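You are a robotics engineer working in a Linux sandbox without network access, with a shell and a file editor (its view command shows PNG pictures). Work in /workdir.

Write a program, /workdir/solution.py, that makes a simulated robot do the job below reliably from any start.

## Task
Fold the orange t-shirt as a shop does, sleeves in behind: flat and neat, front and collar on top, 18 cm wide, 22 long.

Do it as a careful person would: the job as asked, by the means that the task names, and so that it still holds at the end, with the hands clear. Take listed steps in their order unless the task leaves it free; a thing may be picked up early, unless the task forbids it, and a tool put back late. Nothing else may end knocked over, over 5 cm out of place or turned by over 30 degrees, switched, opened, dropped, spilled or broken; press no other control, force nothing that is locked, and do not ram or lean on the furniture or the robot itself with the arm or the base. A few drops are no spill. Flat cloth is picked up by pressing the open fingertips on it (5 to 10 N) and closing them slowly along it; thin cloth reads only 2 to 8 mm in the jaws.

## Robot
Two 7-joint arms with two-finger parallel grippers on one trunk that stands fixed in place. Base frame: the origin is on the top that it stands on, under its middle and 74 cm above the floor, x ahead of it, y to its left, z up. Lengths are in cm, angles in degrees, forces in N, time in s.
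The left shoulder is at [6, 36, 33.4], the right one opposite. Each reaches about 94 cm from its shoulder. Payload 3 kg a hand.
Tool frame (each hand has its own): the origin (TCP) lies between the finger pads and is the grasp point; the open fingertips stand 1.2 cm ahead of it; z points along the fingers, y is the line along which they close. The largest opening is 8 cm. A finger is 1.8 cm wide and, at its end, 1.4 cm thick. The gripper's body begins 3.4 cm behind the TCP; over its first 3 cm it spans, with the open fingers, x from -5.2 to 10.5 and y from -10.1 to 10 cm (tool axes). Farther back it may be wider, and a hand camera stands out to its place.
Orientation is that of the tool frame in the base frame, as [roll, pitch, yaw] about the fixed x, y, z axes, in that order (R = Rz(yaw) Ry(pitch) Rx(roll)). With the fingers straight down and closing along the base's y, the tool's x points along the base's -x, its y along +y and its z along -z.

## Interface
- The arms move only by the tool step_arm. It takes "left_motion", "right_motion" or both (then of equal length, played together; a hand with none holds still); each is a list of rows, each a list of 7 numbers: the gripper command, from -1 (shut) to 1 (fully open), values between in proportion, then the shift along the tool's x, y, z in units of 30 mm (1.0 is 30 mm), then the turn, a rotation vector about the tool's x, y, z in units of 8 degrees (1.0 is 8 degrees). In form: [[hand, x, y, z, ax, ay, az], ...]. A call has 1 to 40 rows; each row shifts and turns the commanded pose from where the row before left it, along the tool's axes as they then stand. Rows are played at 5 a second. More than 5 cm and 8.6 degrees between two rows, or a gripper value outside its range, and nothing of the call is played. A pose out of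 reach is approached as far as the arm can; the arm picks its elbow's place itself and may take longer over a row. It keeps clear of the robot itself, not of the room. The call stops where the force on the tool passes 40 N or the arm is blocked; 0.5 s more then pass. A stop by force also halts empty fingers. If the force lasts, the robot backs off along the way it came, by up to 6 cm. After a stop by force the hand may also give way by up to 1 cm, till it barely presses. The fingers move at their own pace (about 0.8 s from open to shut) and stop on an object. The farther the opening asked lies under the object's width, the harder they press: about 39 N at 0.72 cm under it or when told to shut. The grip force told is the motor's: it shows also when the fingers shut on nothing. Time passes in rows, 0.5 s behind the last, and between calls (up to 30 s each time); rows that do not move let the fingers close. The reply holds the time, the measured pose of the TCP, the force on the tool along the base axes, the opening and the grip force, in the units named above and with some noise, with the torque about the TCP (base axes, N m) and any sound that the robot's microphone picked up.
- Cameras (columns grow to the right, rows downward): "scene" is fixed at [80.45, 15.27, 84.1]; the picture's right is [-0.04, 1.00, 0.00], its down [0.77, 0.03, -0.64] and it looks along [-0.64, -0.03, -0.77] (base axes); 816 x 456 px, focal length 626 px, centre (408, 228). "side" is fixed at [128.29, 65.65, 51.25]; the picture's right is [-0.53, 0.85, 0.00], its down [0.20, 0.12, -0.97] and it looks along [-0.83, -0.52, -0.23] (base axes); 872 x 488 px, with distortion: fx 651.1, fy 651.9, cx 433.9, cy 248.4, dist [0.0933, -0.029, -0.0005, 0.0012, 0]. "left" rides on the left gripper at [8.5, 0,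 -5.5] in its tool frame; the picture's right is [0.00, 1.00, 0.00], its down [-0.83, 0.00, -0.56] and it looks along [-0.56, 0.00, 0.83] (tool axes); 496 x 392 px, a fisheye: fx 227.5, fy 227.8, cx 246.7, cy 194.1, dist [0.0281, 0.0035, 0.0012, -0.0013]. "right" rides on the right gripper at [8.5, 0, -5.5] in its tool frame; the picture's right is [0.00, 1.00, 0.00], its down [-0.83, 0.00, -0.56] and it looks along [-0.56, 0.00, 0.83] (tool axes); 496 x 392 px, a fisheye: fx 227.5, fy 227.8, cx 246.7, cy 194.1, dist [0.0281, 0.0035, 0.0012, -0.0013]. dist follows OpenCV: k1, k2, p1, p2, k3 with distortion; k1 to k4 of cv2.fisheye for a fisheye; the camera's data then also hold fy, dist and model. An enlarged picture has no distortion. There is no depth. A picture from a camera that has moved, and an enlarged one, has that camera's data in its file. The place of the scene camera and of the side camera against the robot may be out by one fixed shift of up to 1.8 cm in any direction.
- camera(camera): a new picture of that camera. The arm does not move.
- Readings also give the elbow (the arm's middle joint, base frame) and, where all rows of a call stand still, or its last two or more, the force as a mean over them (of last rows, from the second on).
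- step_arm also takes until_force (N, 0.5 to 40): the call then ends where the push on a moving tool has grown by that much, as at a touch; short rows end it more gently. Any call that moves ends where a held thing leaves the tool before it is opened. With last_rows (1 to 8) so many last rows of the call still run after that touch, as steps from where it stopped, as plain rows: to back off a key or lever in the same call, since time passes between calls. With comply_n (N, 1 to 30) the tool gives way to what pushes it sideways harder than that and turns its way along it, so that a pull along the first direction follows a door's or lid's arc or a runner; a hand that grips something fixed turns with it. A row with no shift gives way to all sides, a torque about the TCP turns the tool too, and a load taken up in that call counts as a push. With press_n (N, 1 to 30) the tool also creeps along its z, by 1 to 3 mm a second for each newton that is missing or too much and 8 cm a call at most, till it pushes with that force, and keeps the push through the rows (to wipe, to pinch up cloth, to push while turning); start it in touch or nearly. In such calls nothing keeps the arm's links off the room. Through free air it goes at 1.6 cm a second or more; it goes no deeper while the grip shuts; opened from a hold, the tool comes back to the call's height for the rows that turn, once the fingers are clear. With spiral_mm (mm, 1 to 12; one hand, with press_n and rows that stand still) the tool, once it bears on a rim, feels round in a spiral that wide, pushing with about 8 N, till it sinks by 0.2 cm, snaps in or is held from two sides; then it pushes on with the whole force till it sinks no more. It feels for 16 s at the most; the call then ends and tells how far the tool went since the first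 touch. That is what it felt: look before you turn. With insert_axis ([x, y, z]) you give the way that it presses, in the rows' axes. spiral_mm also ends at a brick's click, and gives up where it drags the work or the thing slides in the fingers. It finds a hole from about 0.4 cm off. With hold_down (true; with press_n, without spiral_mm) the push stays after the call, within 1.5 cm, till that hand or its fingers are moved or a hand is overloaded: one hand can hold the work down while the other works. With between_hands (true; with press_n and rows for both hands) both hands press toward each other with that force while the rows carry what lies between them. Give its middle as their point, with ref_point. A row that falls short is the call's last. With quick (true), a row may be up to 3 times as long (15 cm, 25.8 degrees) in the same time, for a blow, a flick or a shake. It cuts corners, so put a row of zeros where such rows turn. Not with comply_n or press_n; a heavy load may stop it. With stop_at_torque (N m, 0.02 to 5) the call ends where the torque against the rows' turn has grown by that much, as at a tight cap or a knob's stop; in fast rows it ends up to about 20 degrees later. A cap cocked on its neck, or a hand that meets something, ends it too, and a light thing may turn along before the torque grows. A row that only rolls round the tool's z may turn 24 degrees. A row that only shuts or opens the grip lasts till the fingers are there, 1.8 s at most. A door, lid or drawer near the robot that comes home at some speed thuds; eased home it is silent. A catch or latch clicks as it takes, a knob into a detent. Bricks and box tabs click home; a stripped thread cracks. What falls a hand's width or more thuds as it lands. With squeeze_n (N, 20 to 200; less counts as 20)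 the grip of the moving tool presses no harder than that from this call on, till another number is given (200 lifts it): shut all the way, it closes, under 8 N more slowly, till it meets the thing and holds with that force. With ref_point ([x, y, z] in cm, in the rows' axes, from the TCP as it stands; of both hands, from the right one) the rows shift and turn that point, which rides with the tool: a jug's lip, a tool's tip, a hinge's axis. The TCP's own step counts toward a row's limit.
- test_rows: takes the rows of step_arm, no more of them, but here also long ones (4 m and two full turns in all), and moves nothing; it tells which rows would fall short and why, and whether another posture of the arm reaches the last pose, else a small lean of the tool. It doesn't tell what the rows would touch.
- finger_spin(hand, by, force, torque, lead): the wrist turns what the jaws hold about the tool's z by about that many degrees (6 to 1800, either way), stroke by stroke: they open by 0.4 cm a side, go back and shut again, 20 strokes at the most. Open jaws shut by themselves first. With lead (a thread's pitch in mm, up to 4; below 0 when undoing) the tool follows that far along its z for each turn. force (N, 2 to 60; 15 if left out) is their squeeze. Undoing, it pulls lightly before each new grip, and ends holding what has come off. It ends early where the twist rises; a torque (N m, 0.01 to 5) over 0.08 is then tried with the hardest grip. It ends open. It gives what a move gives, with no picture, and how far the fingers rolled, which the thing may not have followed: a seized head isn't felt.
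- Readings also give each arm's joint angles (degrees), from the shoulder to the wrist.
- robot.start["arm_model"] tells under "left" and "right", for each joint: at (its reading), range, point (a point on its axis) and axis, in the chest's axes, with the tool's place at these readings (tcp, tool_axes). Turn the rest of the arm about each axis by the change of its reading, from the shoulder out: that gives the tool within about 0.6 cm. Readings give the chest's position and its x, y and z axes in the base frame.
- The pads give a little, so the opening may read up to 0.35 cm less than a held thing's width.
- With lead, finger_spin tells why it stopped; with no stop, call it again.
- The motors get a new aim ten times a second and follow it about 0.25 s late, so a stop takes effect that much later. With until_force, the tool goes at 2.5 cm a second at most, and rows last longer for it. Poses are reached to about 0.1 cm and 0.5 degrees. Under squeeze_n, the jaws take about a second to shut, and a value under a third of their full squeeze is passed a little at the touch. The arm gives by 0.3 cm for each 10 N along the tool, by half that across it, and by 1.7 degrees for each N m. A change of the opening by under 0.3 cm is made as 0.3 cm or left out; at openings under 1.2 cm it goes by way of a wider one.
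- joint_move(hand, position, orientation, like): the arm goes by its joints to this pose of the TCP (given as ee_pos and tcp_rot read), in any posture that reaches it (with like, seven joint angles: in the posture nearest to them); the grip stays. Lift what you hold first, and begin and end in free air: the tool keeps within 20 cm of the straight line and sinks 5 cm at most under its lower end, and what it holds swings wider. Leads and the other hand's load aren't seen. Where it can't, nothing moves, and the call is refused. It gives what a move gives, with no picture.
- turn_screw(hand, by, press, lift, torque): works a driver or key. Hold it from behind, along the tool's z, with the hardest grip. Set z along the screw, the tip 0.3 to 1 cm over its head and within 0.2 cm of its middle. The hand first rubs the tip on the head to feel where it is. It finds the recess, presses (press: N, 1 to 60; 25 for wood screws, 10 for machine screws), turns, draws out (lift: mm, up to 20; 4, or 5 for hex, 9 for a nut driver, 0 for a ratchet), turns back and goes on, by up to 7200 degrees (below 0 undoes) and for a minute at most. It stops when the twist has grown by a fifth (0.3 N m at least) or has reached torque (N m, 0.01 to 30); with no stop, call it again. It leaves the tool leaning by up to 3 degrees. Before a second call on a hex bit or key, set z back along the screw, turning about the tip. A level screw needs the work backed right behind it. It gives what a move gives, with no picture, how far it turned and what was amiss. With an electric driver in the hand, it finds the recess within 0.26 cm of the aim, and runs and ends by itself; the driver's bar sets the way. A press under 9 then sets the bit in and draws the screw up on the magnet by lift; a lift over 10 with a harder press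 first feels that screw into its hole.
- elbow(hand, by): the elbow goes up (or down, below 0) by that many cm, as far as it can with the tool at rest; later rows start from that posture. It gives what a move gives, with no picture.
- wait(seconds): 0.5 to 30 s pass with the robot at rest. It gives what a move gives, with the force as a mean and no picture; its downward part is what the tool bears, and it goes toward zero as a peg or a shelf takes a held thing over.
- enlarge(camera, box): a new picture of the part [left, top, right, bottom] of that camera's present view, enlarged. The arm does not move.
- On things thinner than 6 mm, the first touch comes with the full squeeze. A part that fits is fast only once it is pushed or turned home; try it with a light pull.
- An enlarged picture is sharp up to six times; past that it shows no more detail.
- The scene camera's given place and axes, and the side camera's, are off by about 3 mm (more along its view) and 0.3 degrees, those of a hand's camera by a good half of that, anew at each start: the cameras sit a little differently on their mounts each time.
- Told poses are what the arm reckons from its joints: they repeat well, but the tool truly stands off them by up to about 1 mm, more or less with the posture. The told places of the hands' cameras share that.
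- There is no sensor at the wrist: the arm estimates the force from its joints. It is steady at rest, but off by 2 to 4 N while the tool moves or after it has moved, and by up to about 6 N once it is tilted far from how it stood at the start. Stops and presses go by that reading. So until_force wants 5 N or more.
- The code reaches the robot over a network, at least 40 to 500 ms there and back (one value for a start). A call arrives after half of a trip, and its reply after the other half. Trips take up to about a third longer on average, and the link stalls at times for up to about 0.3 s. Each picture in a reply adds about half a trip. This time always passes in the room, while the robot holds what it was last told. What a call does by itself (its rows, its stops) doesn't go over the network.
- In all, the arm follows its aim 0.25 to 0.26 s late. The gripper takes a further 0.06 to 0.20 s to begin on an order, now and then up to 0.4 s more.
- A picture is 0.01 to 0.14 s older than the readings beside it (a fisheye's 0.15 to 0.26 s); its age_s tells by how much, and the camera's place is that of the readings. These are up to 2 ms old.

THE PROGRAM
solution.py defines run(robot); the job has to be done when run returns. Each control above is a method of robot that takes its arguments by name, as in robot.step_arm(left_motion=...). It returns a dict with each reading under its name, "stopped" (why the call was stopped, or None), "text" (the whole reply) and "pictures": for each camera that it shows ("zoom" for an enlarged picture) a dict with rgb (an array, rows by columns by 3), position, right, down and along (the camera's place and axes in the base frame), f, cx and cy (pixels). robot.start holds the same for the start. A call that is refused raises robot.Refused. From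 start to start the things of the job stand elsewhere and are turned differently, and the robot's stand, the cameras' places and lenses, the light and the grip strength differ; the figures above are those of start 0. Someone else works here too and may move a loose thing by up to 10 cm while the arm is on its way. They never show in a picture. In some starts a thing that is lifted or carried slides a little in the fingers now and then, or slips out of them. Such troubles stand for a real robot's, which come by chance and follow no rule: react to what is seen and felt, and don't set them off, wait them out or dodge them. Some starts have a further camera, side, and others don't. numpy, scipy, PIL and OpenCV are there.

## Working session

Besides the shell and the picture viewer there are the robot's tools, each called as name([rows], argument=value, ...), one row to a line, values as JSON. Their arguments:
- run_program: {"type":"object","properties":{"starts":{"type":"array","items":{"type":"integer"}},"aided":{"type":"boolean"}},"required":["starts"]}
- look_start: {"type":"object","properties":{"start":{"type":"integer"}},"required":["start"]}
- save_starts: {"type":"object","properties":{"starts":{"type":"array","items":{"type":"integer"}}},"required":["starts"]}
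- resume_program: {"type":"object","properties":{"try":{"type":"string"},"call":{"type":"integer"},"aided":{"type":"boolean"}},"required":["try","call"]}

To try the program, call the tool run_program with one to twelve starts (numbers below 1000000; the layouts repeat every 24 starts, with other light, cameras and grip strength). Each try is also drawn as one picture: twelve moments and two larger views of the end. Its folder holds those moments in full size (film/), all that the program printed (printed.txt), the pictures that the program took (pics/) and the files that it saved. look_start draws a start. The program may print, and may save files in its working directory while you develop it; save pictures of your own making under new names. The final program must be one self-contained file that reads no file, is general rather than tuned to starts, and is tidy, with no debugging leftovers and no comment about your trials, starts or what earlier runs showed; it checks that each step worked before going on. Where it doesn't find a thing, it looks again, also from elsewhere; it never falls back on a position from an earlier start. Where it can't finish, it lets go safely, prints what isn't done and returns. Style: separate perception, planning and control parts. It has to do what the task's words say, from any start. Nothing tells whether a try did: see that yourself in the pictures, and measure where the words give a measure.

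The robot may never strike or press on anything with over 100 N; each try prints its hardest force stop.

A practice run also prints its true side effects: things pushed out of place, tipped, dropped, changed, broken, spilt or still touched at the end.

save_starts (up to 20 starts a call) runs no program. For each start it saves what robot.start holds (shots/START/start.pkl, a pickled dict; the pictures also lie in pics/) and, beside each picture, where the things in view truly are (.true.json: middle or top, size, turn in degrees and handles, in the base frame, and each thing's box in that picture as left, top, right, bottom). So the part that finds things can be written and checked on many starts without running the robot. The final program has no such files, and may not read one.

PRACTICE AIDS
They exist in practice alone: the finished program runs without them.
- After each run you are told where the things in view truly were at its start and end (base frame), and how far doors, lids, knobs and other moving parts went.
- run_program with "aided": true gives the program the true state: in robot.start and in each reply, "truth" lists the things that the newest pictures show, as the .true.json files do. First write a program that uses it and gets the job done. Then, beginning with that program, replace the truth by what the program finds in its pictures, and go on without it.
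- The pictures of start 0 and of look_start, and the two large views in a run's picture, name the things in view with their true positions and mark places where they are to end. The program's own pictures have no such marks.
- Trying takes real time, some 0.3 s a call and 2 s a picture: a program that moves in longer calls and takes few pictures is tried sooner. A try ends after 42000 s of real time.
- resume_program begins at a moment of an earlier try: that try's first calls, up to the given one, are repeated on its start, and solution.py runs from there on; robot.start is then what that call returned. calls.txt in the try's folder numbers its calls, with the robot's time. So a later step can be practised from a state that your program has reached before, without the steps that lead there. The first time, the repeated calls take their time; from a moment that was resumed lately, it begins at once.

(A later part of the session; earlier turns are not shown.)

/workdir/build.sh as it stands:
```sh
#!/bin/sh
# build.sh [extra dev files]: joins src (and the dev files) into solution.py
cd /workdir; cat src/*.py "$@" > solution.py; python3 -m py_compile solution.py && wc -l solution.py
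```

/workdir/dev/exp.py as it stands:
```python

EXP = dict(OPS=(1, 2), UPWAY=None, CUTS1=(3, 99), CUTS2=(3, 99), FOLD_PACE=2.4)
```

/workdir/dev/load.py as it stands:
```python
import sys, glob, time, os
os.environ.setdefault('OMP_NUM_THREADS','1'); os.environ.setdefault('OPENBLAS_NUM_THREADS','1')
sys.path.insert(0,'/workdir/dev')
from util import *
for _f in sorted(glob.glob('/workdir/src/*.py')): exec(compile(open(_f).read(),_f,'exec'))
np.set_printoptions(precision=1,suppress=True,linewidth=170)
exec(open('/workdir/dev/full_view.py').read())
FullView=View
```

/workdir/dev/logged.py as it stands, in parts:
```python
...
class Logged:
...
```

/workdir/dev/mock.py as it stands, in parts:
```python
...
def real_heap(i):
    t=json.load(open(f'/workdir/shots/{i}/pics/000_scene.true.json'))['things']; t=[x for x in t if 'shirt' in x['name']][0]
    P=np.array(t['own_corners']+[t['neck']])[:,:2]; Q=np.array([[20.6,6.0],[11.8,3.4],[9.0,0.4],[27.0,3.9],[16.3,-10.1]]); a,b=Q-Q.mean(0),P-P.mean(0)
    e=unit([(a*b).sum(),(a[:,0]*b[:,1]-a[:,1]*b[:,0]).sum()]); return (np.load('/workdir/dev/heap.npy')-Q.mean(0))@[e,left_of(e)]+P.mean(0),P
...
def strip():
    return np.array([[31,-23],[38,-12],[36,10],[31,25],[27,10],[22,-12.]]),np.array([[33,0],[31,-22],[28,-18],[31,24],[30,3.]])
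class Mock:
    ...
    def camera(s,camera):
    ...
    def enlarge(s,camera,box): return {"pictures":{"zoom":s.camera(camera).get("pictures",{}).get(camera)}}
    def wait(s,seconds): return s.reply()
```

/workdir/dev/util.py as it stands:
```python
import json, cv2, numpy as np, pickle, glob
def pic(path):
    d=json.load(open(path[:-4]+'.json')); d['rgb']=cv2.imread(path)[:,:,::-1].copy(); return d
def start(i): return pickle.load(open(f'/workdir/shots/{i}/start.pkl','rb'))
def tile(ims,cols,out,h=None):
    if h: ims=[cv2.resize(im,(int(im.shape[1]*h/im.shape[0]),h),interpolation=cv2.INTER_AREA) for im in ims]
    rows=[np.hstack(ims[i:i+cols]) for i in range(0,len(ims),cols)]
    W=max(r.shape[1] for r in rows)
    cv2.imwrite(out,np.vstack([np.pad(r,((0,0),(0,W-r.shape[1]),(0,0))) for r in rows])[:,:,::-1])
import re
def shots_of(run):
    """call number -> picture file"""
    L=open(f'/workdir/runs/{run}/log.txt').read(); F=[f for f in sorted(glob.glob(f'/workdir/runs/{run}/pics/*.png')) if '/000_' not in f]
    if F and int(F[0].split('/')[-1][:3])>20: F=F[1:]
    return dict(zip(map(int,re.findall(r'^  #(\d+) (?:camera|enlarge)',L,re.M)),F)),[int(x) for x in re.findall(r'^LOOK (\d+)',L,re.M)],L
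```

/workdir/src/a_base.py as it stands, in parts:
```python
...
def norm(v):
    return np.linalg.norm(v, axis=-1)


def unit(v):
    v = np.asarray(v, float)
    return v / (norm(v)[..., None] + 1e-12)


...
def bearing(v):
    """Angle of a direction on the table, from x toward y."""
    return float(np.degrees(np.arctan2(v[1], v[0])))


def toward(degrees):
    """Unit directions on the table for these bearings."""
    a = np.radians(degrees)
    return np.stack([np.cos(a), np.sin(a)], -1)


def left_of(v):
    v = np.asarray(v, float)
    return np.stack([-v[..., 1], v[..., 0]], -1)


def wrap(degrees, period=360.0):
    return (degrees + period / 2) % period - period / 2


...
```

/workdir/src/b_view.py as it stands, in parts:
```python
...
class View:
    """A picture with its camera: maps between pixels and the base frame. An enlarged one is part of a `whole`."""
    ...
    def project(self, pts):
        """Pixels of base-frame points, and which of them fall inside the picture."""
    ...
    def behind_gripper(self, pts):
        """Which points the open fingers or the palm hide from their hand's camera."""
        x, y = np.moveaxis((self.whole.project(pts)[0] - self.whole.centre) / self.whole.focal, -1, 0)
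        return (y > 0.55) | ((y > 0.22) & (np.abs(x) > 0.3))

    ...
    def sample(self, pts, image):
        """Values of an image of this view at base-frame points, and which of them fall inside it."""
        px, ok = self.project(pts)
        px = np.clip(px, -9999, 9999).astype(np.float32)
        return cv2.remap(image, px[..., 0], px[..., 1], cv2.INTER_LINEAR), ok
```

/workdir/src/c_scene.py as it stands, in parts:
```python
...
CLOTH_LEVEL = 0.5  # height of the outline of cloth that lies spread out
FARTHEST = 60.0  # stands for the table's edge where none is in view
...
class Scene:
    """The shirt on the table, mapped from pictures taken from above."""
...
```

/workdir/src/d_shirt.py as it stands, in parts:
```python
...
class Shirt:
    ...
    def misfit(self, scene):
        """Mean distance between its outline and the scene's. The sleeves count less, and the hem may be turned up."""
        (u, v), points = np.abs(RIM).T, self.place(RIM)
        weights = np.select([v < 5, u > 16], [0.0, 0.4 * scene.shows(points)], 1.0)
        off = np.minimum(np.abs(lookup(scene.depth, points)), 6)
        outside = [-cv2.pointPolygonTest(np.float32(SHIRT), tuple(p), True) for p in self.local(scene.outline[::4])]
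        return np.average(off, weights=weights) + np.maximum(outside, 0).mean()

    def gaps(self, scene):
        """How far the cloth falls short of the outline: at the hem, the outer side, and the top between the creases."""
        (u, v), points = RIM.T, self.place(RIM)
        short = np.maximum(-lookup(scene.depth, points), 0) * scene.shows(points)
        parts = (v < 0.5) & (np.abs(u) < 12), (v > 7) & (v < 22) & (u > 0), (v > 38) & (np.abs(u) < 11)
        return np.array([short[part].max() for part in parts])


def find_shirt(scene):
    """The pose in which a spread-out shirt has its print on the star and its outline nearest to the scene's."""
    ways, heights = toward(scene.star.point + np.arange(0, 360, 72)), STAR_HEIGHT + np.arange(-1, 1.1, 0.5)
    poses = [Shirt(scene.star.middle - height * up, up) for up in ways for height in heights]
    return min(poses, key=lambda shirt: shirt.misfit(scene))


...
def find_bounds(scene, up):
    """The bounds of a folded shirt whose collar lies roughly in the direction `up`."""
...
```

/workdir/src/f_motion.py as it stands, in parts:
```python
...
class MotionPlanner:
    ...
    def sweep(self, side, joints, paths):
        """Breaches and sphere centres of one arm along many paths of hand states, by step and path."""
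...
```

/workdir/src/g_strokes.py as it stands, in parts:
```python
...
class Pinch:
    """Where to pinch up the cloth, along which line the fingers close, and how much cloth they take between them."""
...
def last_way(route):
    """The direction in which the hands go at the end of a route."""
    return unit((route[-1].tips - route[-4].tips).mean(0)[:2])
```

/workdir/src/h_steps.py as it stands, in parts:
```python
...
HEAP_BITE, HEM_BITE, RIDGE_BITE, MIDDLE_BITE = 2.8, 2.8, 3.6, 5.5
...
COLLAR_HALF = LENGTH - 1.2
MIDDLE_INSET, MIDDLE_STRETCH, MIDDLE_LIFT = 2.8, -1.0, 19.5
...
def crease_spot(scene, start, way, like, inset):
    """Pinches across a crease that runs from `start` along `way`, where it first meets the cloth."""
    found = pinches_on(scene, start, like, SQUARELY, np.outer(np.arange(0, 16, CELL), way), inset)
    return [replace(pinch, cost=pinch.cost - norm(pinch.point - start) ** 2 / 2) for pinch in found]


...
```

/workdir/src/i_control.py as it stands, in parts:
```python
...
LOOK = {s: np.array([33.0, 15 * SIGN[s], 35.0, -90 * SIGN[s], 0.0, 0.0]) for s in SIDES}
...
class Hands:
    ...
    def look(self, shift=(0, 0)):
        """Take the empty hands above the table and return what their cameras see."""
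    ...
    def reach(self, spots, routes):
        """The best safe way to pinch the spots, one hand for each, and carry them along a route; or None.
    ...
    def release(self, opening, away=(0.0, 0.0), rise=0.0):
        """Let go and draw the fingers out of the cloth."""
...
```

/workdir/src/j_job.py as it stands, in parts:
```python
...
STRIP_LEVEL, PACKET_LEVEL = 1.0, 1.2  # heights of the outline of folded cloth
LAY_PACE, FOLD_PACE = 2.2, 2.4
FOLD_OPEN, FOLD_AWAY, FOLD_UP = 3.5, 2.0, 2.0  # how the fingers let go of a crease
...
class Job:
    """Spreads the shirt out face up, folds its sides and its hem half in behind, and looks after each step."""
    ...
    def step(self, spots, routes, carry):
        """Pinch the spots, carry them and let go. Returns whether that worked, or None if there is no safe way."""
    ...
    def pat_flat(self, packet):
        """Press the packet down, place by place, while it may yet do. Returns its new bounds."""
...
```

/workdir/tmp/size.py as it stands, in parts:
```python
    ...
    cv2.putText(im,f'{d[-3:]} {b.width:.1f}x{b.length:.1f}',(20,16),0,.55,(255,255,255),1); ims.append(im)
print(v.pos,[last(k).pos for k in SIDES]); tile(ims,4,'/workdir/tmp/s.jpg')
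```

```bash
cd /workdir; cat > dev/clean.py <<'EOF'
"""parser for clean runs: looks(run) -> list of (idx, left file, right file, next is zoom?, kind)"""
exec(open('/workdir/dev/load.py').read())
import json, pickle
def files(run):
    F=sorted(f for f in glob.glob(f'/workdir/runs/{run}/pics/*.png') if '/000_' not in f)
    return sorted(F,key=lambda f:int(f.split('/')[-1].split('_')[0]))
def num(f): return int(f.split('/')[-1].split('_')[0])
def looks(run):
    F=files(run); out=[]
    P=[np.array(json.load(open(f[:-4]+'.json'))['position']) for f in F]
    for i in range(len(F)-1):
        if F[i].endswith('_left.png') and F[i+1].endswith('_right.png') and abs(P[i][2]-41.7)<1.5 and abs(P[i+1][2]-41.7)<1.5:
            nxt=[f.split('_')[-1][:-4] for f in F[i+2:i+5]]
            hov=[]
            j=i+2
            while j<len(F) and not (not F[j].endswith('zoom.png') and abs(P[j][2]-41.7)<1.5):
                if not F[j].endswith('zoom.png'): hov.append(F[j])
                j+=1
            out.append(dict(n=num(F[i]),l=F[i],r=F[i+1],zoom=nxt[:1]==['zoom'],hov=hov))
    return out
def topview(views,centre,size=36,px=8,z=1.5,up=(0,1)):
    up=unit(np.array(up,float)); right=-left_of(up)
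    n=int(size*px); a=(np.arange(n)-n/2)/px
    pts=centre+a[None,:,None]*right-a[:,None,None]*up
    g=np.dstack([pts,np.full((n,n),z)])
    ims=[];ds=[]
    for v in views:
        im,ok=v.sample(g); ok&=~v.behind_gripper(g); ims.append(im); ds.append(np.where(ok,norm(pts-v.pos[:2]),1e3))
    k=np.argmin(ds,0)
    return np.where(k[...,None]==0,ims[0],ims[1]).astype(np.uint8)
def bright(im):
    return np.clip(im*(235/np.percentile(im.max(-1),98)),0,255).astype(np.uint8)
EOF
cat > tmp/a1.py <<'EOF'
exec(open('/workdir/dev/clean.py').read())
from multiprocessing import Pool
RUN=sys.argv[1]
def one(run):
    L=looks(run); edge=FARTHEST; res=[]
    for i,k in enumerate(L):
        views=[View(pic(k['l'])),View(pic(k['r']))]
        try: sc=Scene(views,CLOTH_LEVEL,edge); edge=sc.edge
        except Trouble: res.append(dict(k,kind='none')); continue
        prev=res[-1] if res else None
        kind='state'
        if prev and not prev.get('zoom') and prev['kind']!='none':
            if len(prev['hov'])==1: kind='pat'
            elif prev['kind']=='strip': kind='packet'
            elif prev['kind']=='state' and len(prev['hov'])==2: kind='strip'
        r=dict(k,kind=kind,area=sc.area,centre=sc.centre,edge=edge)
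        if kind=='state' and sc.star and not k['zoom']:
            sh=find_shirt(sc); r['up']=sh.up; r['misfit']=sh.misfit(sc); r['gaps']=sh.gaps(sc); r['hem']=sh.hem
        if kind in('strip','packet','pat'):
            up=np.array([0,np.sign(prev['up'][1])]) if kind=='strip' and 'up' in prev else prev.get('up',np.array([0,1.]))
            sc=Scene(views,STRIP_LEVEL if kind=='strip' else PACKET_LEVEL,edge)
            b=find_bounds(sc,up); r['up']=b.up; r['b']=b.__dict__; r['star']=sc.star.middle if sc.star else None
            if kind=='strip' and b.width>27: r['kind']='state'
            if kind=='packet' and b.length>33: r['kind']='strip'
        res.append(r)
    return run,res
runs=[d.split('/')[-1] for d in sorted(glob.glob(f'/workdir/runs/{RUN}_*'))]
with Pool(4) as p: R=dict(p.map(one,runs))
pickle.dump(R,open(f'/workdir/tmp/looks{RUN}.pkl','wb'))
for run,res in R.items():
    print(run)
    s=''
    for r in res:
        if r['kind']=='strip': 
            b=r['b']; s+=f"\n   #{r['n']} S {b['width']:.1f}x{b['length']:.1f} f{b['filled']:.2f} z{b['thickness']:.1f} up{bearing(b['up']):.0f}"
        elif r['kind']=='packet': b=r['b']; s+=f" -> P {b['width']:.1f}x{b['length']:.1f} f{b['filled']:.2f} z{b['thickness']:.1f} |"
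        elif r['kind']=='pat': b=r['b']; s+=f" {b['width']:.1f}"; last=b
        elif r['kind']=='state': s+='.'
    print(s)
EOF
nproc; time python3 tmp/a1.py 030
```

```text
2
030_start240
..............
   #317 S 19.7x44.0 f0.88 z1.5 up-90 -> P 22.6x20.9 f0.80 z2.9 |......
   #468 S 18.4x43.9 f0.93 z1.8 up-92 -> P 21.7x21.0 f0.82 z3.5 |.........
   #681 S 17.3x44.2 f0.94 z1.5 up90 -> P 19.3x20.2 f0.88 z3.5 | 19.5 19.5 19.2 19.5 19.4 19.4
030_start242
.....
   #114 S 17.9x40.0 f0.85 z2.0 up-90....
   #216 S 17.5x43.4 f0.93 z1.7 up91 -> P 19.9x20.4 f0.86 z3.8 | 19.9 19.8 19.8 20.0 19.5 19.5
030_start243
......
   #132 S 16.9x44.5 f0.91 z1.8 up-90 -> P 19.3x19.9 f0.84 z4.2 |....
   #250 S 17.7x44.5 f0.93 z1.2 up90 -> P 19.5x20.4 f0.88 z2.8 | 19.5 19.5 19.7 19.5 19.5 19.3
030_start245
.......
   #154 S 17.2x43.2 f0.89 z2.1 up-88
   #161 S 17.1x43.2 f0.89 z1.9 up-88 -> P 19.5x20.6 f0.82 z4.2 | 19.9 19.7 19.9 19.8 19.9 20.0..
   #287 S 17.1x43.7 f0.91 z1.8 up-90 -> P 19.3x20.8 f0.82 z3.9 | 19.5 19.5 19.5 19.4 19.7 19.6
030_start248
...
   #73 S 18.2x43.7 f0.89 z1.7 up90 -> P 18.1x20.8 f0.89 z2.9 | 18.2 18.0 18.2 18.1 18.1 18.1
030_start251
.........
   #190 S 18.7x40.2 f0.83 z3.3 up-88 -> P 22.0x21.0 f0.80 z3.8 |....
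   #302 S 18.5x43.0 f0.87 z2.3 up90 -> P 20.2x21.5 f0.82 z3.4 | 20.2 20.2 20.2 20.4 20.4 20.5....
   #470 S 16.9x43.5 f0.91 z2.0 up90 -> P 17.3x21.5 f0.87 z4.3 |....
   #579 S 17.7x40.9 f0.88 z2.7 up-90 -> P 18.8x20.5 f0.86 z4.1 | 18.8 18.9 19.0 19.2 19.3 19.8
030_start253
....
   #95 S 17.5x40.5 f0.88 z2.2 up-90 -> P 17.9x21.7 f0.85 z3.5 | 17.7 17.9 17.7 18.1 17.9 18.1
030_start254
....
   #96 S 17.3x43.7 f0.86 z2.5 up-90 -> P 18.8x22.0 f0.85 z4.9 |.............
   #395 S 17.1x43.0 f0.78 z2.5 up-88....
   #490 S 17.4x44.5 f0.91 z1.9 up-88 -> P 20.9x21.9 f0.79 z2.9 |....
   #599 S 16.8x43.8 f0.83 z1.4 up-88......
   #733 S 22.4x41.0 f0.76 z1.9 up-91 -> P 22.9x22.5 f0.79 z2.9 | 23.0 23.0 23.0 23.0 23.3 23.4
030_start256
.....
   #113 S 17.2x44.2 f0.94 z1.5 up-90 -> P 20.1x20.2 f0.85 z3.2 | 20.2 20.2 20.2 20.2 20.2 20.3......
   #329 S 17.6x42.7 f0.87 z2.9 up-90.....
   #447 S 17.5x44.0 f0.92 z1.1 up-90 -> P 18.8x20.9 f0.84 z2.9 | 18.8 18.8 19.0 19.1 19.2 19.2
030_start259
.....
   #115 S 18.5x41.5 f0.84 z3.0 up-86 -> P 19.5x20.6 f0.82 z4.0 | 19.5 19.5 19.7 19.6 19.9 19.7........
   #363 S 17.4x43.5 f0.91 z2.0 up-90 -> P 19.4x21.1 f0.82 z4.1 | 19.6 19.4 19.4 19.7 19.6 19.4
030_start261
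....
   #95 S 17.9x43.0 f0.91 z1.7 up-89 -> P 20.7x20.5 f0.84 z3.4 |.....
   #231 S 17.1x43.6 f0.90 z1.6 up-90 -> P 18.8x21.4 f0.82 z4.3 |...
   #323 S 18.5x44.2 f0.93 z1.7 up90 -> P 19.3x20.8 f0.88 z3.9 | 19.5 19.4 19.3 19.4 19.3 19.2
030_start262
...
   #72 S 19.3x44.0 f0.88 z1.7 up90 -> P 20.3x21.2 f0.84 z3.1 | 20.1 20.2 20.4 20.4 20.4 20.5..........
   #362 S 18.8x43.6 f0.89 z1.5 up-90 -> P 20.2x20.0 f0.85 z3.7 |.....
   #488 S 18.3x41.8 f0.88 z1.5 up-88 -> P 20.9x21.3 f0.84 z3.0 |...............
   #786 S 19.5x42.7 f0.83 z2.2 up-90 -> P 18.8x21.6 f0.87 z3.8 | 18.9 19.0 19.0 18.9 18.8 18.7
real	0m34.757s
user	0m58.698s
sys	0m3.608s
```

```bash
cd /workdir; cat > tmp/a2.py <<'EOF'
exec(open('/workdir/dev/clean.py').read())
RUN=sys.argv[1]; R=pickle.load(open(f'/workdir/tmp/looks{RUN}.pkl','rb'))
ims=[]
for run,res in R.items():
    r=res[-1]
    if 'b' not in r: continue
    b=r['b']; views=[View(pic(r['l'])),View(pic(r['r']))]
    im=bright(topview(views,b['middle'],34,11,1.5,b['up']))
    c=34*11//2; cv2.rectangle(im,(c-99,c-121),(c+99,c+121),(0,0,255),1)
    cv2.putText(im,f"{run[-3:]} {b['width']:.1f}x{b['length']:.1f} z{b['thickness']:.1f}",(3,16),0,.55,(0,0,0),2)
    ims.append(im)
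tile(ims,4,'/workdir/tmp/s.jpg')
EOF
python3 tmp/a2.py 030
```

```text
(no output)
```

View /workdir/tmp/s.jpg

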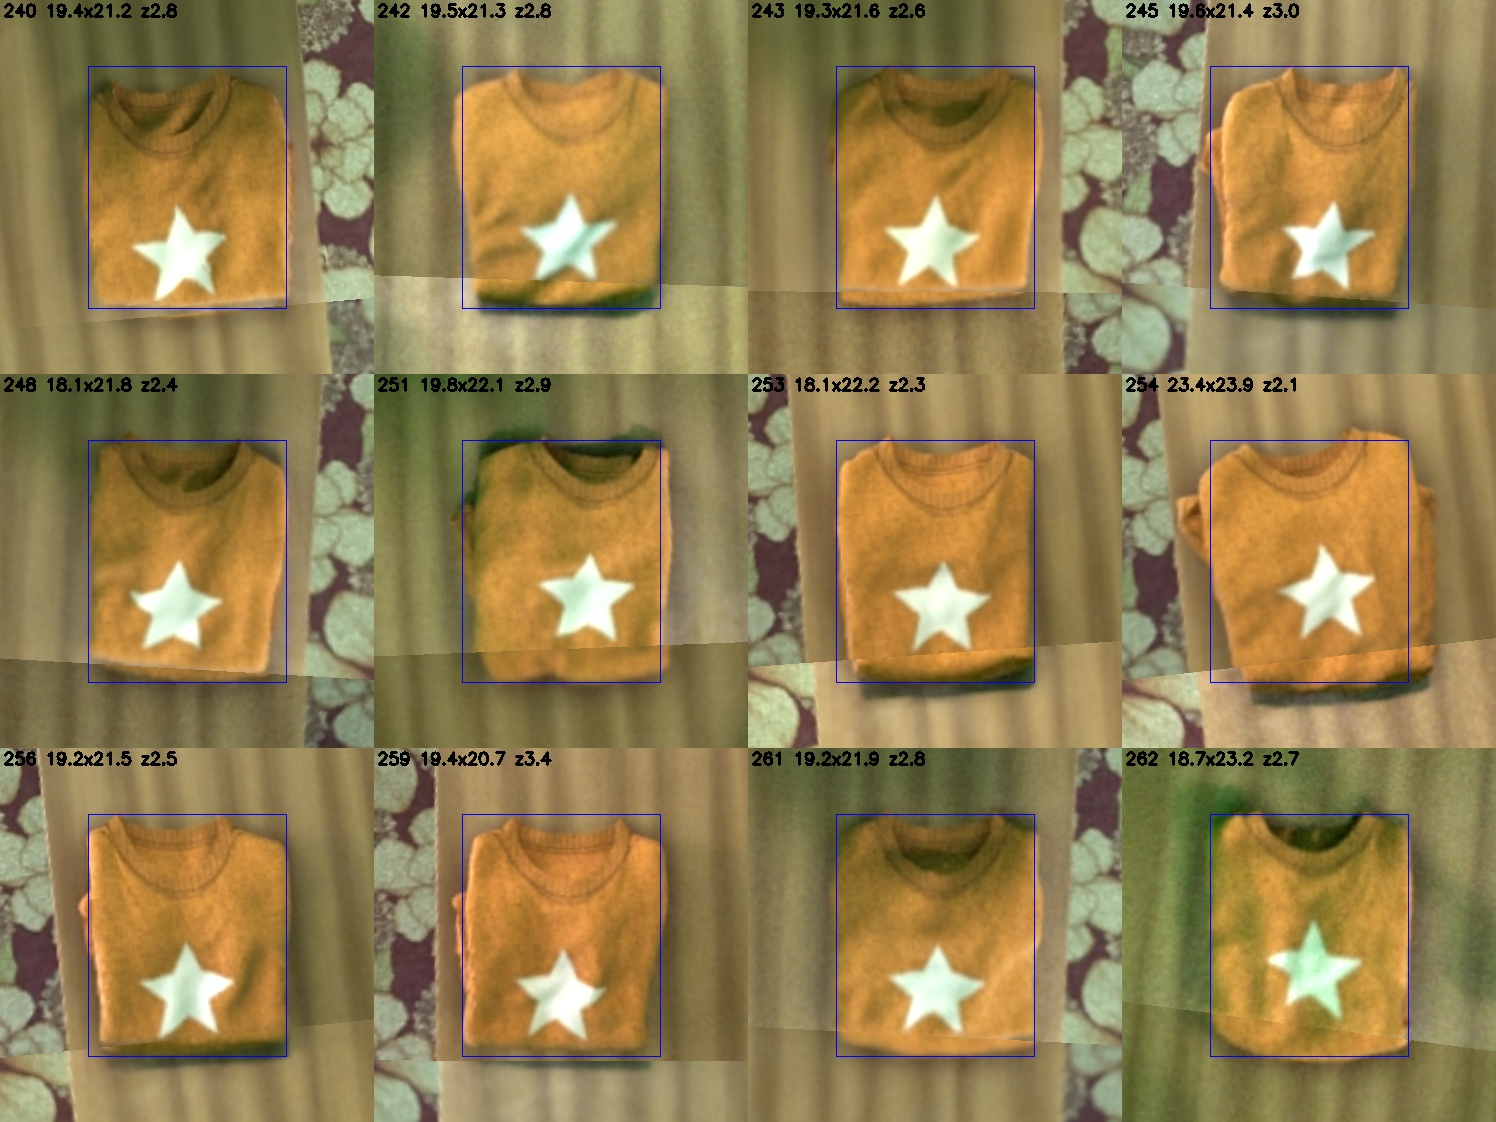

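```bash
cd /workdir; cat > tmp/a3.py <<'EOF'
exec(open('/workdir/dev/clean.py').read())
RUN=sys.argv[1]; R=pickle.load(open(f'/workdir/tmp/looks{RUN}.pkl','rb'))
ims=[]
for run,res in R.items():
  for r in res:
    if r['kind']!='packet': continue
    b=r['b']; views=[View(pic(r['l'])),View(pic(r['r']))]
    im=bright(topview(views,b['middle'],30,7,1.5,b['up']))
    c=30*7//2; cv2.rectangle(im,(c-63,c-77),(c+63,c+77),(0,0,255),1)
    cv2.putText(im,f"{run[-3:]}#{r['n']} {b['width']:.1f}x{b['length']:.1f} z{b['thickness']:.1f}",(2,12),0,.42,(0,0,0),1)
    ims.append(im)
tile(ims,7,'/workdir/tmp/s.jpg')
EOF
python3 tmp/a3.py 030; for d in runs/030_*; do echo $d $(ls $d/film | tr '\n' ' '); done | cut -c1-220
```

```text
runs/030_start240 00_0s.png 01_51s.png 02_86s.png 03_145s.png 04_251s.png 05_356s.png 06_448s.png 07_650s.png 08_917s.png 09_1201s.png 10_1339s.png 11_1553s.png
runs/030_start242 00_0s.png 01_24s.png 02_51s.png 03_80s.png 04_106s.png 05_132s.png 06_177s.png 07_224s.png 08_286s.png 09_341s.png 10_431s.png 11_486s.png
runs/030_start243 00_0s.png 01_30s.png 02_50s.png 03_88s.png 04_134s.png 05_162s.png 06_216s.png 07_260s.png 08_338s.png 09_433s.png 10_508s.png 11_603s.png
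runs/030_start245 00_0s.png 01_37s.png 02_62s.png 03_93s.png 04_139s.png 05_172s.png 06_229s.png 07_282s.png 08_353s.png 09_438s.png 10_516s.png 11_632s.png
runs/030_start248 00_0s.png 01_19s.png 02_43s.png 03_56s.png 04_77s.png 05_101s.png 06_118s.png 07_149s.png 08_172s.png 09_192s.png 10_225s.png 11_250s.png
runs/030_start251 00_0s.png 01_56s.png 02_88s.png 03_151s.png 04_222s.png 05_320s.png 06_402s.png 07_562s.png 08_698s.png 09_983s.png 10_1152s.png 11_1290s.png
runs/030_start253 00_0s.png 01_25s.png 02_46s.png 03_58s.png 04_76s.png 05_103s.png 06_130s.png 07_164s.png 08_194s.png 09_218s.png 10_257s.png 11_303s.png
runs/030_start254 00_0s.png 01_44s.png 02_112s.png 03_164s.png 04_238s.png 05_392s.png 06_547s.png 07_855s.png 08_1012s.png 09_1185s.png 10_1479s.png 11_1728s.png
runs/030_start256 00_0s.png 01_38s.png 02_83s.png 03_126s.png 04_169s.png 05_215s.png 06_269s.png 07_335s.png 08_431s.png 09_640s.png 10_811s.png 11_966s.png
runs/030_start259 00_0s.png 01_33s.png 02_81s.png 03_110s.png 04_143s.png 05_191s.png 06_273s.png 07_336s.png 08_436s.png 09_537s.png 10_753s.png 11_862s.png
runs/030_start261 00_0s.png 01_33s.png 02_67s.png 03_99s.png 04_132s.png 05_169s.png 06_222s.png 07_283s.png 08_366s.png 09_480s.png 10_614s.png 11_753s.png
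runs/030_start262 00_0s.png 01_50s.png 02_121s.png 03_178s.png 04_260s.png 05_369s.png 06_577s.png 07_795s.png 08_1037s.png 09_1216s.png 10_1430s.png 11_1656s.png
```

View /workdir/tmp/s.jpg

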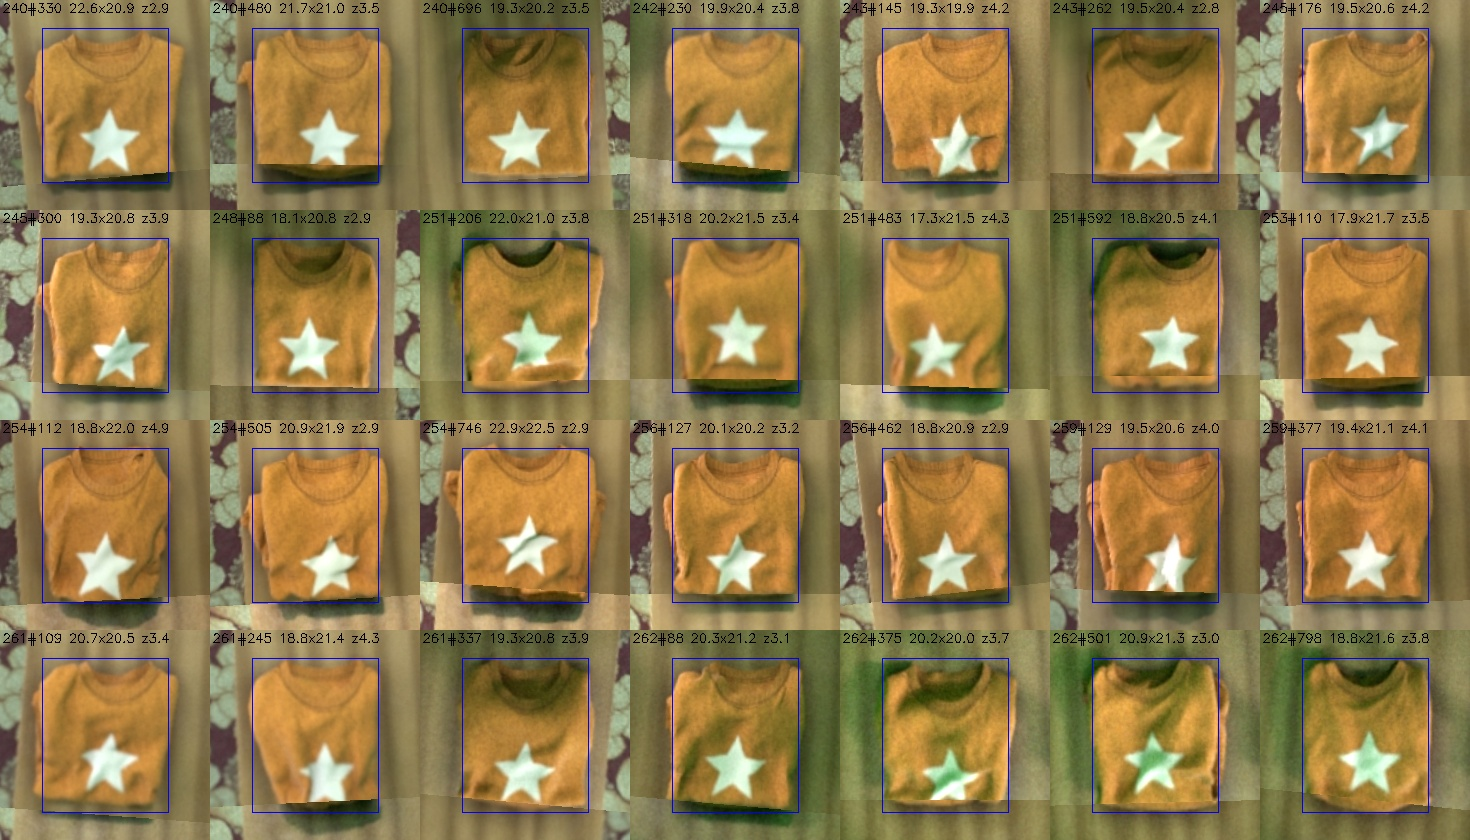

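```bash
cd /workdir; python3 - <<'EOF'
import cv2,glob
for f in ['runs/030_start248/film/08_172s.png','runs/030_start248/film/11_250s.png','runs/030_start248/film.png']:
    print(cv2.imread(f).shape)
EOF
sed -n 55,82p runs/030_start248/calls.txt | tr '\n' ';'; cat tmp/hm.py | head -40; cat dev/logged.py; cat dev/x10.py; cat dev/v28.py | cut -c1-400
```

```text
(400, 640, 3)
(400, 640, 3)
(1000, 1280, 3)
55 140.1 s step_arm;56 142.6 s joint_move;57 142.8 s camera;58 143.1 s camera;59 148.9 s step_arm;60 149.2 s camera;61 149.5 s camera;62 151.6 s step_arm;63 152.5 s step_arm;64 155.2 s step_arm;65 160.8 s step_arm;66 166.5 s step_arm;67 168.1 s step_arm;68 171.8 s step_arm;69 172.1 s camera;70 172.3 s camera;71 175.3 s step_arm;72 175.6 s camera;73 177.6 s step_arm;74 178.5 s step_arm;75 179.4 s step_arm;76 180.4 s step_arm;77 181.3 s step_arm;78 183.7 s step_arm;79 186.2 s step_arm;80 186.4 s camera;81 186.7 s camera;82 189.5 s step_arm;exec(open('/workdir/dev/load.py').read()); import glob
ims=[]
for s in sys.argv[2:]:
    d=f'/workdir/runs/{sys.argv[1]}_start{s}'; key=lambda f:int(os.path.basename(f).split('_')[0])
    V=[View(pic(sorted(glob.glob(d+f'/pics/*_{k}.png'),key=key)[-1])) for k in SIDES]; sc=Scene(V,1.2)
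    m=morph(sc.mask,cv2.MORPH_CLOSE,1.5); h,c=height_map(V,m); H=np.zeros(m.shape); H[m]=h; C=np.zeros(m.shape); C[m]=c
    i,j=((sc.centre-CORNER)/CELL).astype(int); cut=lambda a:cv2.resize(a[i-60:i+60,j-60:j+60],(260,260),interpolation=0)
    a=cv2.applyColorMap(np.uint8(np.clip(cut(H)*50,0,255)),cv2.COLORMAP_JET)[...,::-1].copy(); cv2.putText(a,s,(4,16),0,.55,(255,255,255),1)
    ims.append(a); ims.append(np.uint8(np.clip(cut(C)*255,0,255))[...,None].repeat(3,2))
tile(ims,6,'/workdir/tmp/s.jpg')


import time, json, traceback
T0 = time.time()
np.set_printoptions(precision=1, suppress=True, linewidth=200)
def log(*a):
    with open('log.txt', 'a') as f: f.write(' '.join(map(str, a)) + '\n')
class Guard(BaseException): pass
class Logged:
    def __init__(self, robot, limit):
        self.r, self.start, self.Refused, self.limit, self.n = robot, robot.start, robot.Refused, limit, 0
        self.truth = None
    def __getattr__(self, name):
        def call(**kw):
            t = time.time()
            if t - T0 > self.limit: raise Guard()
            out = getattr(self.r, name)(**kw); self.n += 1
            self.truth = ([x for x in out.get('truth', []) if 'shirt' in x['name']] + [self.truth])[0]
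            opts = {k: (len(v) if k.endswith('motion') else v) for k, v in kw.items() if k not in ('like', 'position', 'orientation')}
            log(f"  #{self.n} {name} {opts} t={out.get('clock')} real={time.time()-t:.0f} T={time.time()-T0:.0f} stop={out.get('stopped')}")
            for s in ('left', 'right'):
                if s + '_motion' in kw or kw.get('hand') == s:
                    log(f"      {s[0]} p={out[s+'_ee_pos']} F={out[s+'_wrist_force']} w={out[s+'_grip_width']} q={np.round(out[s+'_joint angles']).astype(int).tolist()}")
            if 'press_n' in kw and self.n < 25: log('      text', out['text'][:400].replace('\n', ' | '))
            if name == 'camera' and kw['camera'] == 'right': log('TRUTH', self.n, json.dumps(self.truth))
            return out
        return call
LAYOUT_X = [52.58,52.87,54.61,50.75,49.51,59.2,53.34,55.14,50.96,55.7,58.53,43.11,53.6,56.77,48.34,46.42,47.0,54.75,47.51,53.88,47.93,51.52,36.03,48.7]
LAYOUT_R = [53.56,43.28,49.44,68.23,66.09,68.26,48.2,44.55,55.2,56.25,48.04,48.31,52.6,55.38,59.44,54.04,51.48,58.08,61.04,56.4,57.45,64.87,48.0,50.73]
def layout(robot):
    return int(np.argmin(np.abs(np.array(LAYOUT_X) - robot.start['left_ee_pos'][0]) + np.abs(np.array(LAYOUT_R) - robot.start['right_ee_pos'][0])))

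class DevHands(Hands):
    def reach(self, spots, routes):
        t = time.time(); r = Hands.reach(self, spots, routes)
        log('reach', [s[0].point for s in spots], f'{time.time()-t:.0f}s', r and (r.sides, round(r.motion.cost), round(float(r.motion.breach), 2), [(p.point, round(bearing(p.closing)), round(p.cost), round(float(p.opening), 1)) for p in r.pinches], [r.motion.states[s][[1, -1]].ravel() for s in r.sides]))
        return r
    def stretch(self, limit, pace):
        w = Hands.stretch(self, limit, pace); log('NOTE width', None if w == limit else w, 'limit', limit)
        return w
class DevJob(Job):
    def look(self, level=CLOTH_LEVEL):
        Job.look(self, level); sc = self.scene
        self.hands.robot.enlarge(camera='left', box=[106, 0, 386, 280]); log('LOOK', self.hands.robot.n, 'area', sc.area, 'edge', sc.edge, 'star', sc.print.sum() / 16)
    def step(self, spots, routes, carry):
        log('STEP', 'fold' if carry == self._sweep else 'hang', self.steps + 1)
        return Job.step(self, spots, routes, carry)
    def hang_by(self, corners):
        log('NOTE corners', corners.points.ravel(), corners.inward if corners.of_hem else None, not corners.face_up); return Job.hang_by(self, corners)
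    def hang_once(self):
        if time.time() - T0 > LAST_HANG: raise Guard()
        Job.hang_once(self); sh = self.scene.star and find_shirt(self.scene)
        log('NOTE laid', sh and (round(float(self.scene.star.trueness), 2), round(float(sh.misfit(self.scene)), 2), sh.gaps(self.scene)), self.last.face_up)
    def report(self, name, b):
        t = self.hands.robot.truth or {}
        log('NOTE final', name, np.array([b.width, b.length, b.thickness]), round(100 * b.filled), 'off', round(float(b.off_centre), 1), 'z', t.get('top_z'), 'open', t.get('lies_open'), 'true', self.scene.star and round(float(self.scene.star.trueness), 2))
        self.hands.close_up(self.views, self.scene.outline); return b
    def fold_sides(self): return self.report('strip', Job.fold_sides(self))
    def fold_in_half(self, strip):
        return self.report('packet', Job.fold_in_half(self, strip))
    def note(self, name, b):
        Job.look(self, 1.2); c = find_bounds(self.scene, b.up)
        log('NOTE', name, np.array([c.width, c.length, c.thickness]), round(100 * c.filled), (self.hands.robot.truth or {}).get('top_z')); self.hands.close_up(self.views, self.scene.outline); return c
    def pat(self, b, done):
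        h = self.hands; S = b.summit; score = (norm(S[::4, None] - S[None, ::4]) < 3).sum(1) * np.min([norm(S[::4] - d).clip(0, 5) for d in done + [np.zeros(2)]], 0); p = S[::4][np.argmax(score)]; done.append(p)
        r = Hands.reach(h, [[Pinch(w, 4, 1.0, point=p, opening=PAT) for w in (b.up, left_of(b.up))]], lambda P: [[Via(np.array([at(p, 8)]))]])
        if not r: return b
        try: h.hover(r); h.press(r)
        except Trouble as t: log('pat', t)
        h.release(PAT, rise=3.0); log('NOTE pat at', (p - self.scene.centre) @ np.array([left_of(b.up), b.up]).T)
        return self.note('patted', b)
    def pats(self, b):
        self.hands.robot.wait(seconds=8); b = self.note('waited', b); done = []
        for _ in range(3): b = self.pat(b, done)
def run(robot):
    global JOB, print
    k = min(VAR, key=lambda k: norm(np.subtract(k, robot.start['left_ee_pos'][:2]))); globals().update(BASE); globals().update(VAR[k]); log('VARIANT', VAR[k])
    print = lambda *a: log('TROUBLE', *a)
    try:
        JOB = job = DevJob(Logged(robot, LIMIT)); job.hands.__class__ = DevHands
        b = job.finish(); log('NOTE done', b)
        if PAT: job.pats(b)
    except Guard: log('GUARD')
    except Exception: log(traceback.format_exc())

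VAR = {(53.14, 42.89): {'PAT': 3.0}, (53.97, 14.91): {'PAT': 5.0}, (56.33, 40.39): {'PAT': 3.0}, (55.69, 5.81): {'PAT': 5.0}, (49.0, 36.82): {'PAT': 3.0}, (50.77, 32.32): {'PAT': 5.0}, (51.23, 31.2): {'PAT': 3.0}, (48.02, 47.0): {'PAT': 5.0}, (50.91, 11.05): {'PAT': 3.0}, (59.61, 36.39): {'PAT': 5.0}, (47.46, 30.11): {'PAT': 3.0}, (47.36, 31.15): {'PAT': 5.0}}
BASE = {}
LIMIT, LAST_HANG = 11000, 9500
```

```bash
cd /workdir; cat > tmp/a4.py <<'EOF'
exec(open('/workdir/dev/clean.py').read())
RUN=sys.argv[1]; R=pickle.load(open(f'/workdir/tmp/looks{RUN}.pkl','rb'))
for run,res in R.items():
    C=[l.split() for l in open(f'/workdir/runs/{run}/calls.txt') if l[0].isdigit()]
    cams=[(int(c[0]),float(c[1])) for c in C if c[-1] in('camera','enlarge')]
    F=files(run); m=dict(zip(F,cams))
    side=os.path.exists(f'/workdir/runs/{run}/pics/000_side.png')
    print(run,'side' if side else '-',len(F),len(cams),'edge %.1f'%res[0]['edge'],[(r['kind'][0:2],m[r['r']],r['b']['middle'].round(0).tolist()) for r in res if r['kind']=='strip'][:2])
EOF
python3 tmp/a4.py 030; head -3 runs/030_start256/calls.txt; cat dev/x6.py | head -50; cat runs/030_start256/pics/000_side.json
```

```text
030_start240 side 276 276 edge 39.9 [('st', (280, 654.5), [28.0, -0.0]), ('st', (424, 982.3), [28.0, 1.0])]
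030_start242 side 96 96 edge 60.0 [('st', (93, 191.8), [36.0, -1.0]), ('st', (184, 399.3), [35.0, -0.0])]
030_start243 side 108 108 edge 44.6 [('st', (109, 241.8), [33.0, -1.0]), ('st', (215, 510.5), [33.0, 0.0])]
030_start245 side 122 122 edge 45.0 [('st', (128, 310.1), [34.0, -1.0]), ('st', (134, 321.0), [34.0, -1.0])]
030_start248 side 44 44 edge 44.9 [('st', (58, 143.1), [33.0, 0.0])]
030_start251 side 230 230 edge 60.0 [('st', (163, 375.2), [34.0, -1.0]), ('st', (266, 609.8), [34.0, -0.0])]
030_start253 side 52 52 edge 44.5 [('st', (74, 187.2), [33.0, -1.0])]
030_start254 side 292 292 edge 44.5 [('st', (77, 172.6), [33.0, -1.0]), ('st', (349, 819.1), [33.0, -1.0])]
030_start256 side 178 178 edge 44.5 [('st', (93, 209.3), [32.0, 0.0]), ('st', (291, 607.7), [33.0, -0.0])]
030_start259 side 149 149 edge 44.6 [('st', (91, 227.6), [33.0, 0.0]), ('st', (319, 747.7), [33.0, -2.0])]
030_start261 side 132 132 edge 44.8 [('st', (75, 170.3), [33.0, -3.0]), ('st', (196, 450.0), [33.0, 0.0])]
030_start262 side 321 321 edge 60.0 [('st', (59, 144.1), [35.0, 0.0]), ('st', (323, 657.6), [35.0, 0.0])]
1 3.4 s step_arm
2 3.5 s camera
3 3.7 s camera

def run(robot):
    global print
    print = lambda *a: log('TROUBLE', *a); globals().update(EXP); log('VARIANT', EXP)
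    R = Logged(robot, 2500)
    def snap():
        for c in ('scene', 'side'):
            try:
                if c not in CAMS: CAMS[c] = View(R.camera(camera=c)['pictures'][c])
                px = CAMS[c].project(np.array([[x, y, z] for x in (18, 46) for y in (-22, 30) for z in (0, 22)]))[0]
                R.enlarge(camera=c, box=np.clip([px.min(0), px.max(0)], 0, CAMS[c].rgb.shape[1::-1]).astype(int).ravel().tolist())
            except robot.Refused: pass
    CAMS = {}
    def look(level=0.5):
        job.look(level); sc = job.scene; R.enlarge(camera='left', box=[106, 0, 386, 280]); log('LOOK', R.n, 'area', sc.area, 'edge', sc.edge, 'star', sc.print.sum() / 16)
    def carry(cuts):
        def go(reach):
            for a, b in zip(cuts, cuts[1:]): job.hands.carry(reach.motion, slice(a, b), pace=FOLD_PACE); snap()
            job.hands.release(FOLD_OPEN, FOLD_AWAY * last_way(reach.route), FOLD_UP); return reach.route
        return go
    def report(name, up):
        size = packet_size(job.scene, up); log('NOTE final', name, size, round(100 * job.scene.area / size.prod()), R.truth and R.truth.get('top_z')); job.hands.close_up(job.views, job.scene.outline); snap()
    try:
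        R.start = {'arm_model': MODEL, **robot.start, **R.wait(seconds=0.5)}
        job = Job(R); job.hands.states = {s: np.r_[st[:3], LOOK[s][3] + wrap(st[3] - LOOK[s][3]), st[4:]] for s, st in job.hands.states.items()}
        look(); shirt = min((find_shirt(job.scene, toward(a)) for a in (90, -90)), key=lambda s: s.misfit) if UPWAY is None else Shirt(job.scene.centre - 22 * toward(UPWAY), toward(UPWAY)); log('NOTE laid', shirt)
        if 1 in OPS:
            for _ in range(2):
                log('STEP sides'); r = job.step(*sides_under(job.scene, shirt, job.misses), carry(CUTS1)); look(1.0)
                if r: break
            report('strip', shirt.up)
        if 2 in OPS and packet_size(job.scene, shirt.up)[0] < 25:
            up = strip_axis(job.scene, Shirt(job.scene.centre - 22 * shirt.up, shirt.up))
            for _ in range(2):
                log('STEP hem'); r = job.step(*hem_under(job.scene, up, job.misses), carry(CUTS2)); look(1.2)
                if r: break
            report('packet', up)
    except Guard: log('GUARD')
    except Exception: log(traceback.format_exc())
{"position": [64.08, 86.41, 50.96], "right": [-0.895, 0.446, 0.0], "down": [0.1376, 0.2761, -0.9512], "along": [-0.4243, -0.8514, -0.3085], "f": 651.1, "cx": 433.9, "cy": 248.4, "fy": 651.9, "dist": [0.0933, -0.029, -0.0005, 0.0012, 0], "model": "radial", "age_s": 0.088}
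```

save_starts(starts=[256,261,262,248])

```text
shots/256: start.pkl, pics/000_scene.true.json, pics/000_right.true.json, pics/000_left.true.json, pics/000_side.true.json
shots/261: start.pkl, pics/000_scene.true.json, pics/000_right.true.json, pics/000_left.true.json, pics/000_side.true.json
shots/262: start.pkl, pics/000_scene.true.json, pics/000_right.true.json, pics/000_left.true.json, pics/000_side.true.json
shots/248: start.pkl, pics/000_scene.true.json, pics/000_right.true.json, pics/000_left.true.json, pics/000_side.true.json
```

```bash
cd /workdir
cat > dev/x11.py <<'EOF'

def hem_under(scene, strip, misses):
    up = strip.up
    middle = strip.middle + (strip.length / 2 - COLLAR_HALF) * up
    likes = [(way, Pinch(up, MIDDLE_BITE + 0.5 * misses, 0.5, -25 * way)) for way in (left_of(up), -left_of(up))]
    spots = [[replace(pinch, cost=pinch.cost + 15 * less) for less in (0, 0.7, 1.4)
              for pinch in crease_spot(scene, middle - 15 * way, way, like, MIDDLE_INSET - less)]
             for way, like in likes]
    def routes(pinches):
        return [sweep(pinches, (pinches[0].point + pinches[1].point) / 2, -up, STAGES, MIDDLE_STRETCH)]
    return spots, routes

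def run(robot):
    global print
    print = lambda *a: log('TROUBLE', *a); globals().update(EXP); log('VARIANT', EXP)
    R = Logged(robot, 3000); CAMS = {}
    def snap():
        for c in ('scene', 'side'):
            try:
                if c not in CAMS: CAMS[c] = View(R.camera(camera=c)['pictures'][c])
                px = CAMS[c].project(np.array([[x, y, z] for x in (21, 45) for y in (-26, 26) for z in (0, 22)]))[0]
                R.enlarge(camera=c, box=np.clip([px.min(0), px.max(0)], 0, CAMS[c].rgb.shape[1::-1]).astype(int).ravel().tolist())
            except robot.Refused: pass
    def carry(reach):
        cuts = [3, *CUTS, None]
        for a, b in zip(cuts, cuts[1:]):
            job.hands.carry(reach.motion, slice(a, b), pace=FOLD_PACE)
            if CUTS: snap()
        job.hands.release(FOLD_OPEN, FOLD_AWAY * last_way(reach.route), FOLD_UP)
    def report(name, up):
        b = find_bounds(job.scene, up); t = R.truth or {}
        log('NOTE', name, np.array([b.width, b.length, b.thickness]), round(100 * b.filled), 'off', round(float(b.off_centre), 1), 'z', t.get('top_z'), 'open', t.get('lies_open'), 'mid', b.middle, 'up', round(bearing(b.up), 1))
        if t:
            loc = lambda p: np.r_[(np.array(p[:2]) - b.middle) @ np.array([left_of(b.up) * np.sign(left_of(b.up)[0]), b.up]).T, p[2:]]
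            log('NOTE   truth', {k: loc(v) for k, v in t['own_corners'].items()} if isinstance(t['own_corners'], dict) else [loc(v) for v in t['own_corners']], loc(t['neck']))
        return b
    try:
        R.start = {'arm_model': MODEL, **robot.start, **R.wait(seconds=0.5)}
        job = Job(R); job.hands.__class__ = DevHands
        job.hands.states = {s: np.r_[st[:3], LOOK[s][3] + wrap(st[3] - LOOK[s][3]), st[4:]] for s, st in job.hands.states.items()}
        job.look(STRIP_LEVEL); strip = report('strip', toward(UPWAY))
        r = job.step(*hem_under(job.scene, strip, 0), carry); job.look(PACKET_LEVEL)
        packet = report('packet', strip.up); snap()
        if DO_PATS and r:
            job.steps = 99; job.pat_flat(packet); report('patted', strip.up); snap()
    except Guard: log('GUARD')
    except Exception: log(traceback.format_exc())
EOF
python3 - <<'EOF'
import pickle,json
for s in (256,261,262,248):
    d=pickle.load(open(f'/workdir/shots/{s}/start.pkl','rb'))
    open(f'/workdir/dev/model{s}.py','w').write('\nMODEL = '+json.dumps(d['arm_model'])+'\n')
print(open('/workdir/shots/256/pics/000_scene.true.json').read()[:900] if True else '')
EOF
ls shots/256 shots/256/pics; cat tmp/w1.py
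```

```text
{"time_s": 0.0, "things": [{"name": "orange t-shirt", "centre": [17.4, 7.7, 2.8], "corners": [[14.0, -4.5, 0.7], [27.3, 8.5, 3.8], [24.0, 17.7, 1.3], [6.2, 7.9, 1.1]], "top_z": 7.3, "own_corners": [[18.4, 14.2, 0.2], [10.1, 10.3, 0.2], [7.8, 6.9, 0.1], [25.0, 13.1, 0.1]], "lies_open": 0.2, "neck": [16.6, -2.4, 0.2], "box": [373, 263, 496, 363]}]}
shots/256:
pics
start.pkl

shots/256/pics:
000_left.json
000_left.png
000_left.true.json
000_right.json
000_right.png
000_right.true.json
000_scene.json
000_scene.png
000_scene.true.json
000_side.json
000_side.png
000_side.true.json
exec(open('/workdir/dev/mock.py').read())
def show(r): return r and (round(r.motion.cost),round(float(r.motion.breach),2),[(p.point.round(1).tolist(),round(p.cost)) for p in r.pinches])
def setup(i,poly,edge,level=.5):
    h=Hands(Mock(i,[(np.array(poly,float),np.zeros((5,2)))])); return h,Scene(h.look(),level,edge)
if sys.argv[1]=='hem':
  for i,edge in ((97,60),(96,40.1),(117,45)):
    for dx in (-2,0,2):
      for sg in (1,-1):
        for ang,cy in ((0,0),(6,3),(-6,-3)):
            end=min(edge-4.5,42); up=toward(sg*90+ang); c=np.array([end-7.5+dx,cy]); poly=[c+a*9*left_of(up)+b*21*up for a,b in((1,1),(1,-1),(-1,-1),(-1,1))]
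            h,sc=setup(i,poly,edge); t=time.time(); print(i,dx,sg,ang,show(h.reach(*hem_under(sc,up,0))),round(time.time()-t),flush=True)
if sys.argv[1]=='sides':
  for i,edge in ((97,60),(96,40.1),(117,45)):
    for dx in (-3,0,3):
      for sg in (1,-1):
        for ang,cy in ((0,0),(10,4),(-10,-4)):
            up=toward(sg*90+ang); sh=Shirt(np.array([lane(edge+2.5)+dx,cy])-23*up,up)
            h,sc=setup(i,sh.place(SHIRT),edge); t=time.time(); print(i,dx,sg,ang,show(h.reach(*sides_under(sc,sh,0))),round(time.time()-t),flush=True)
```

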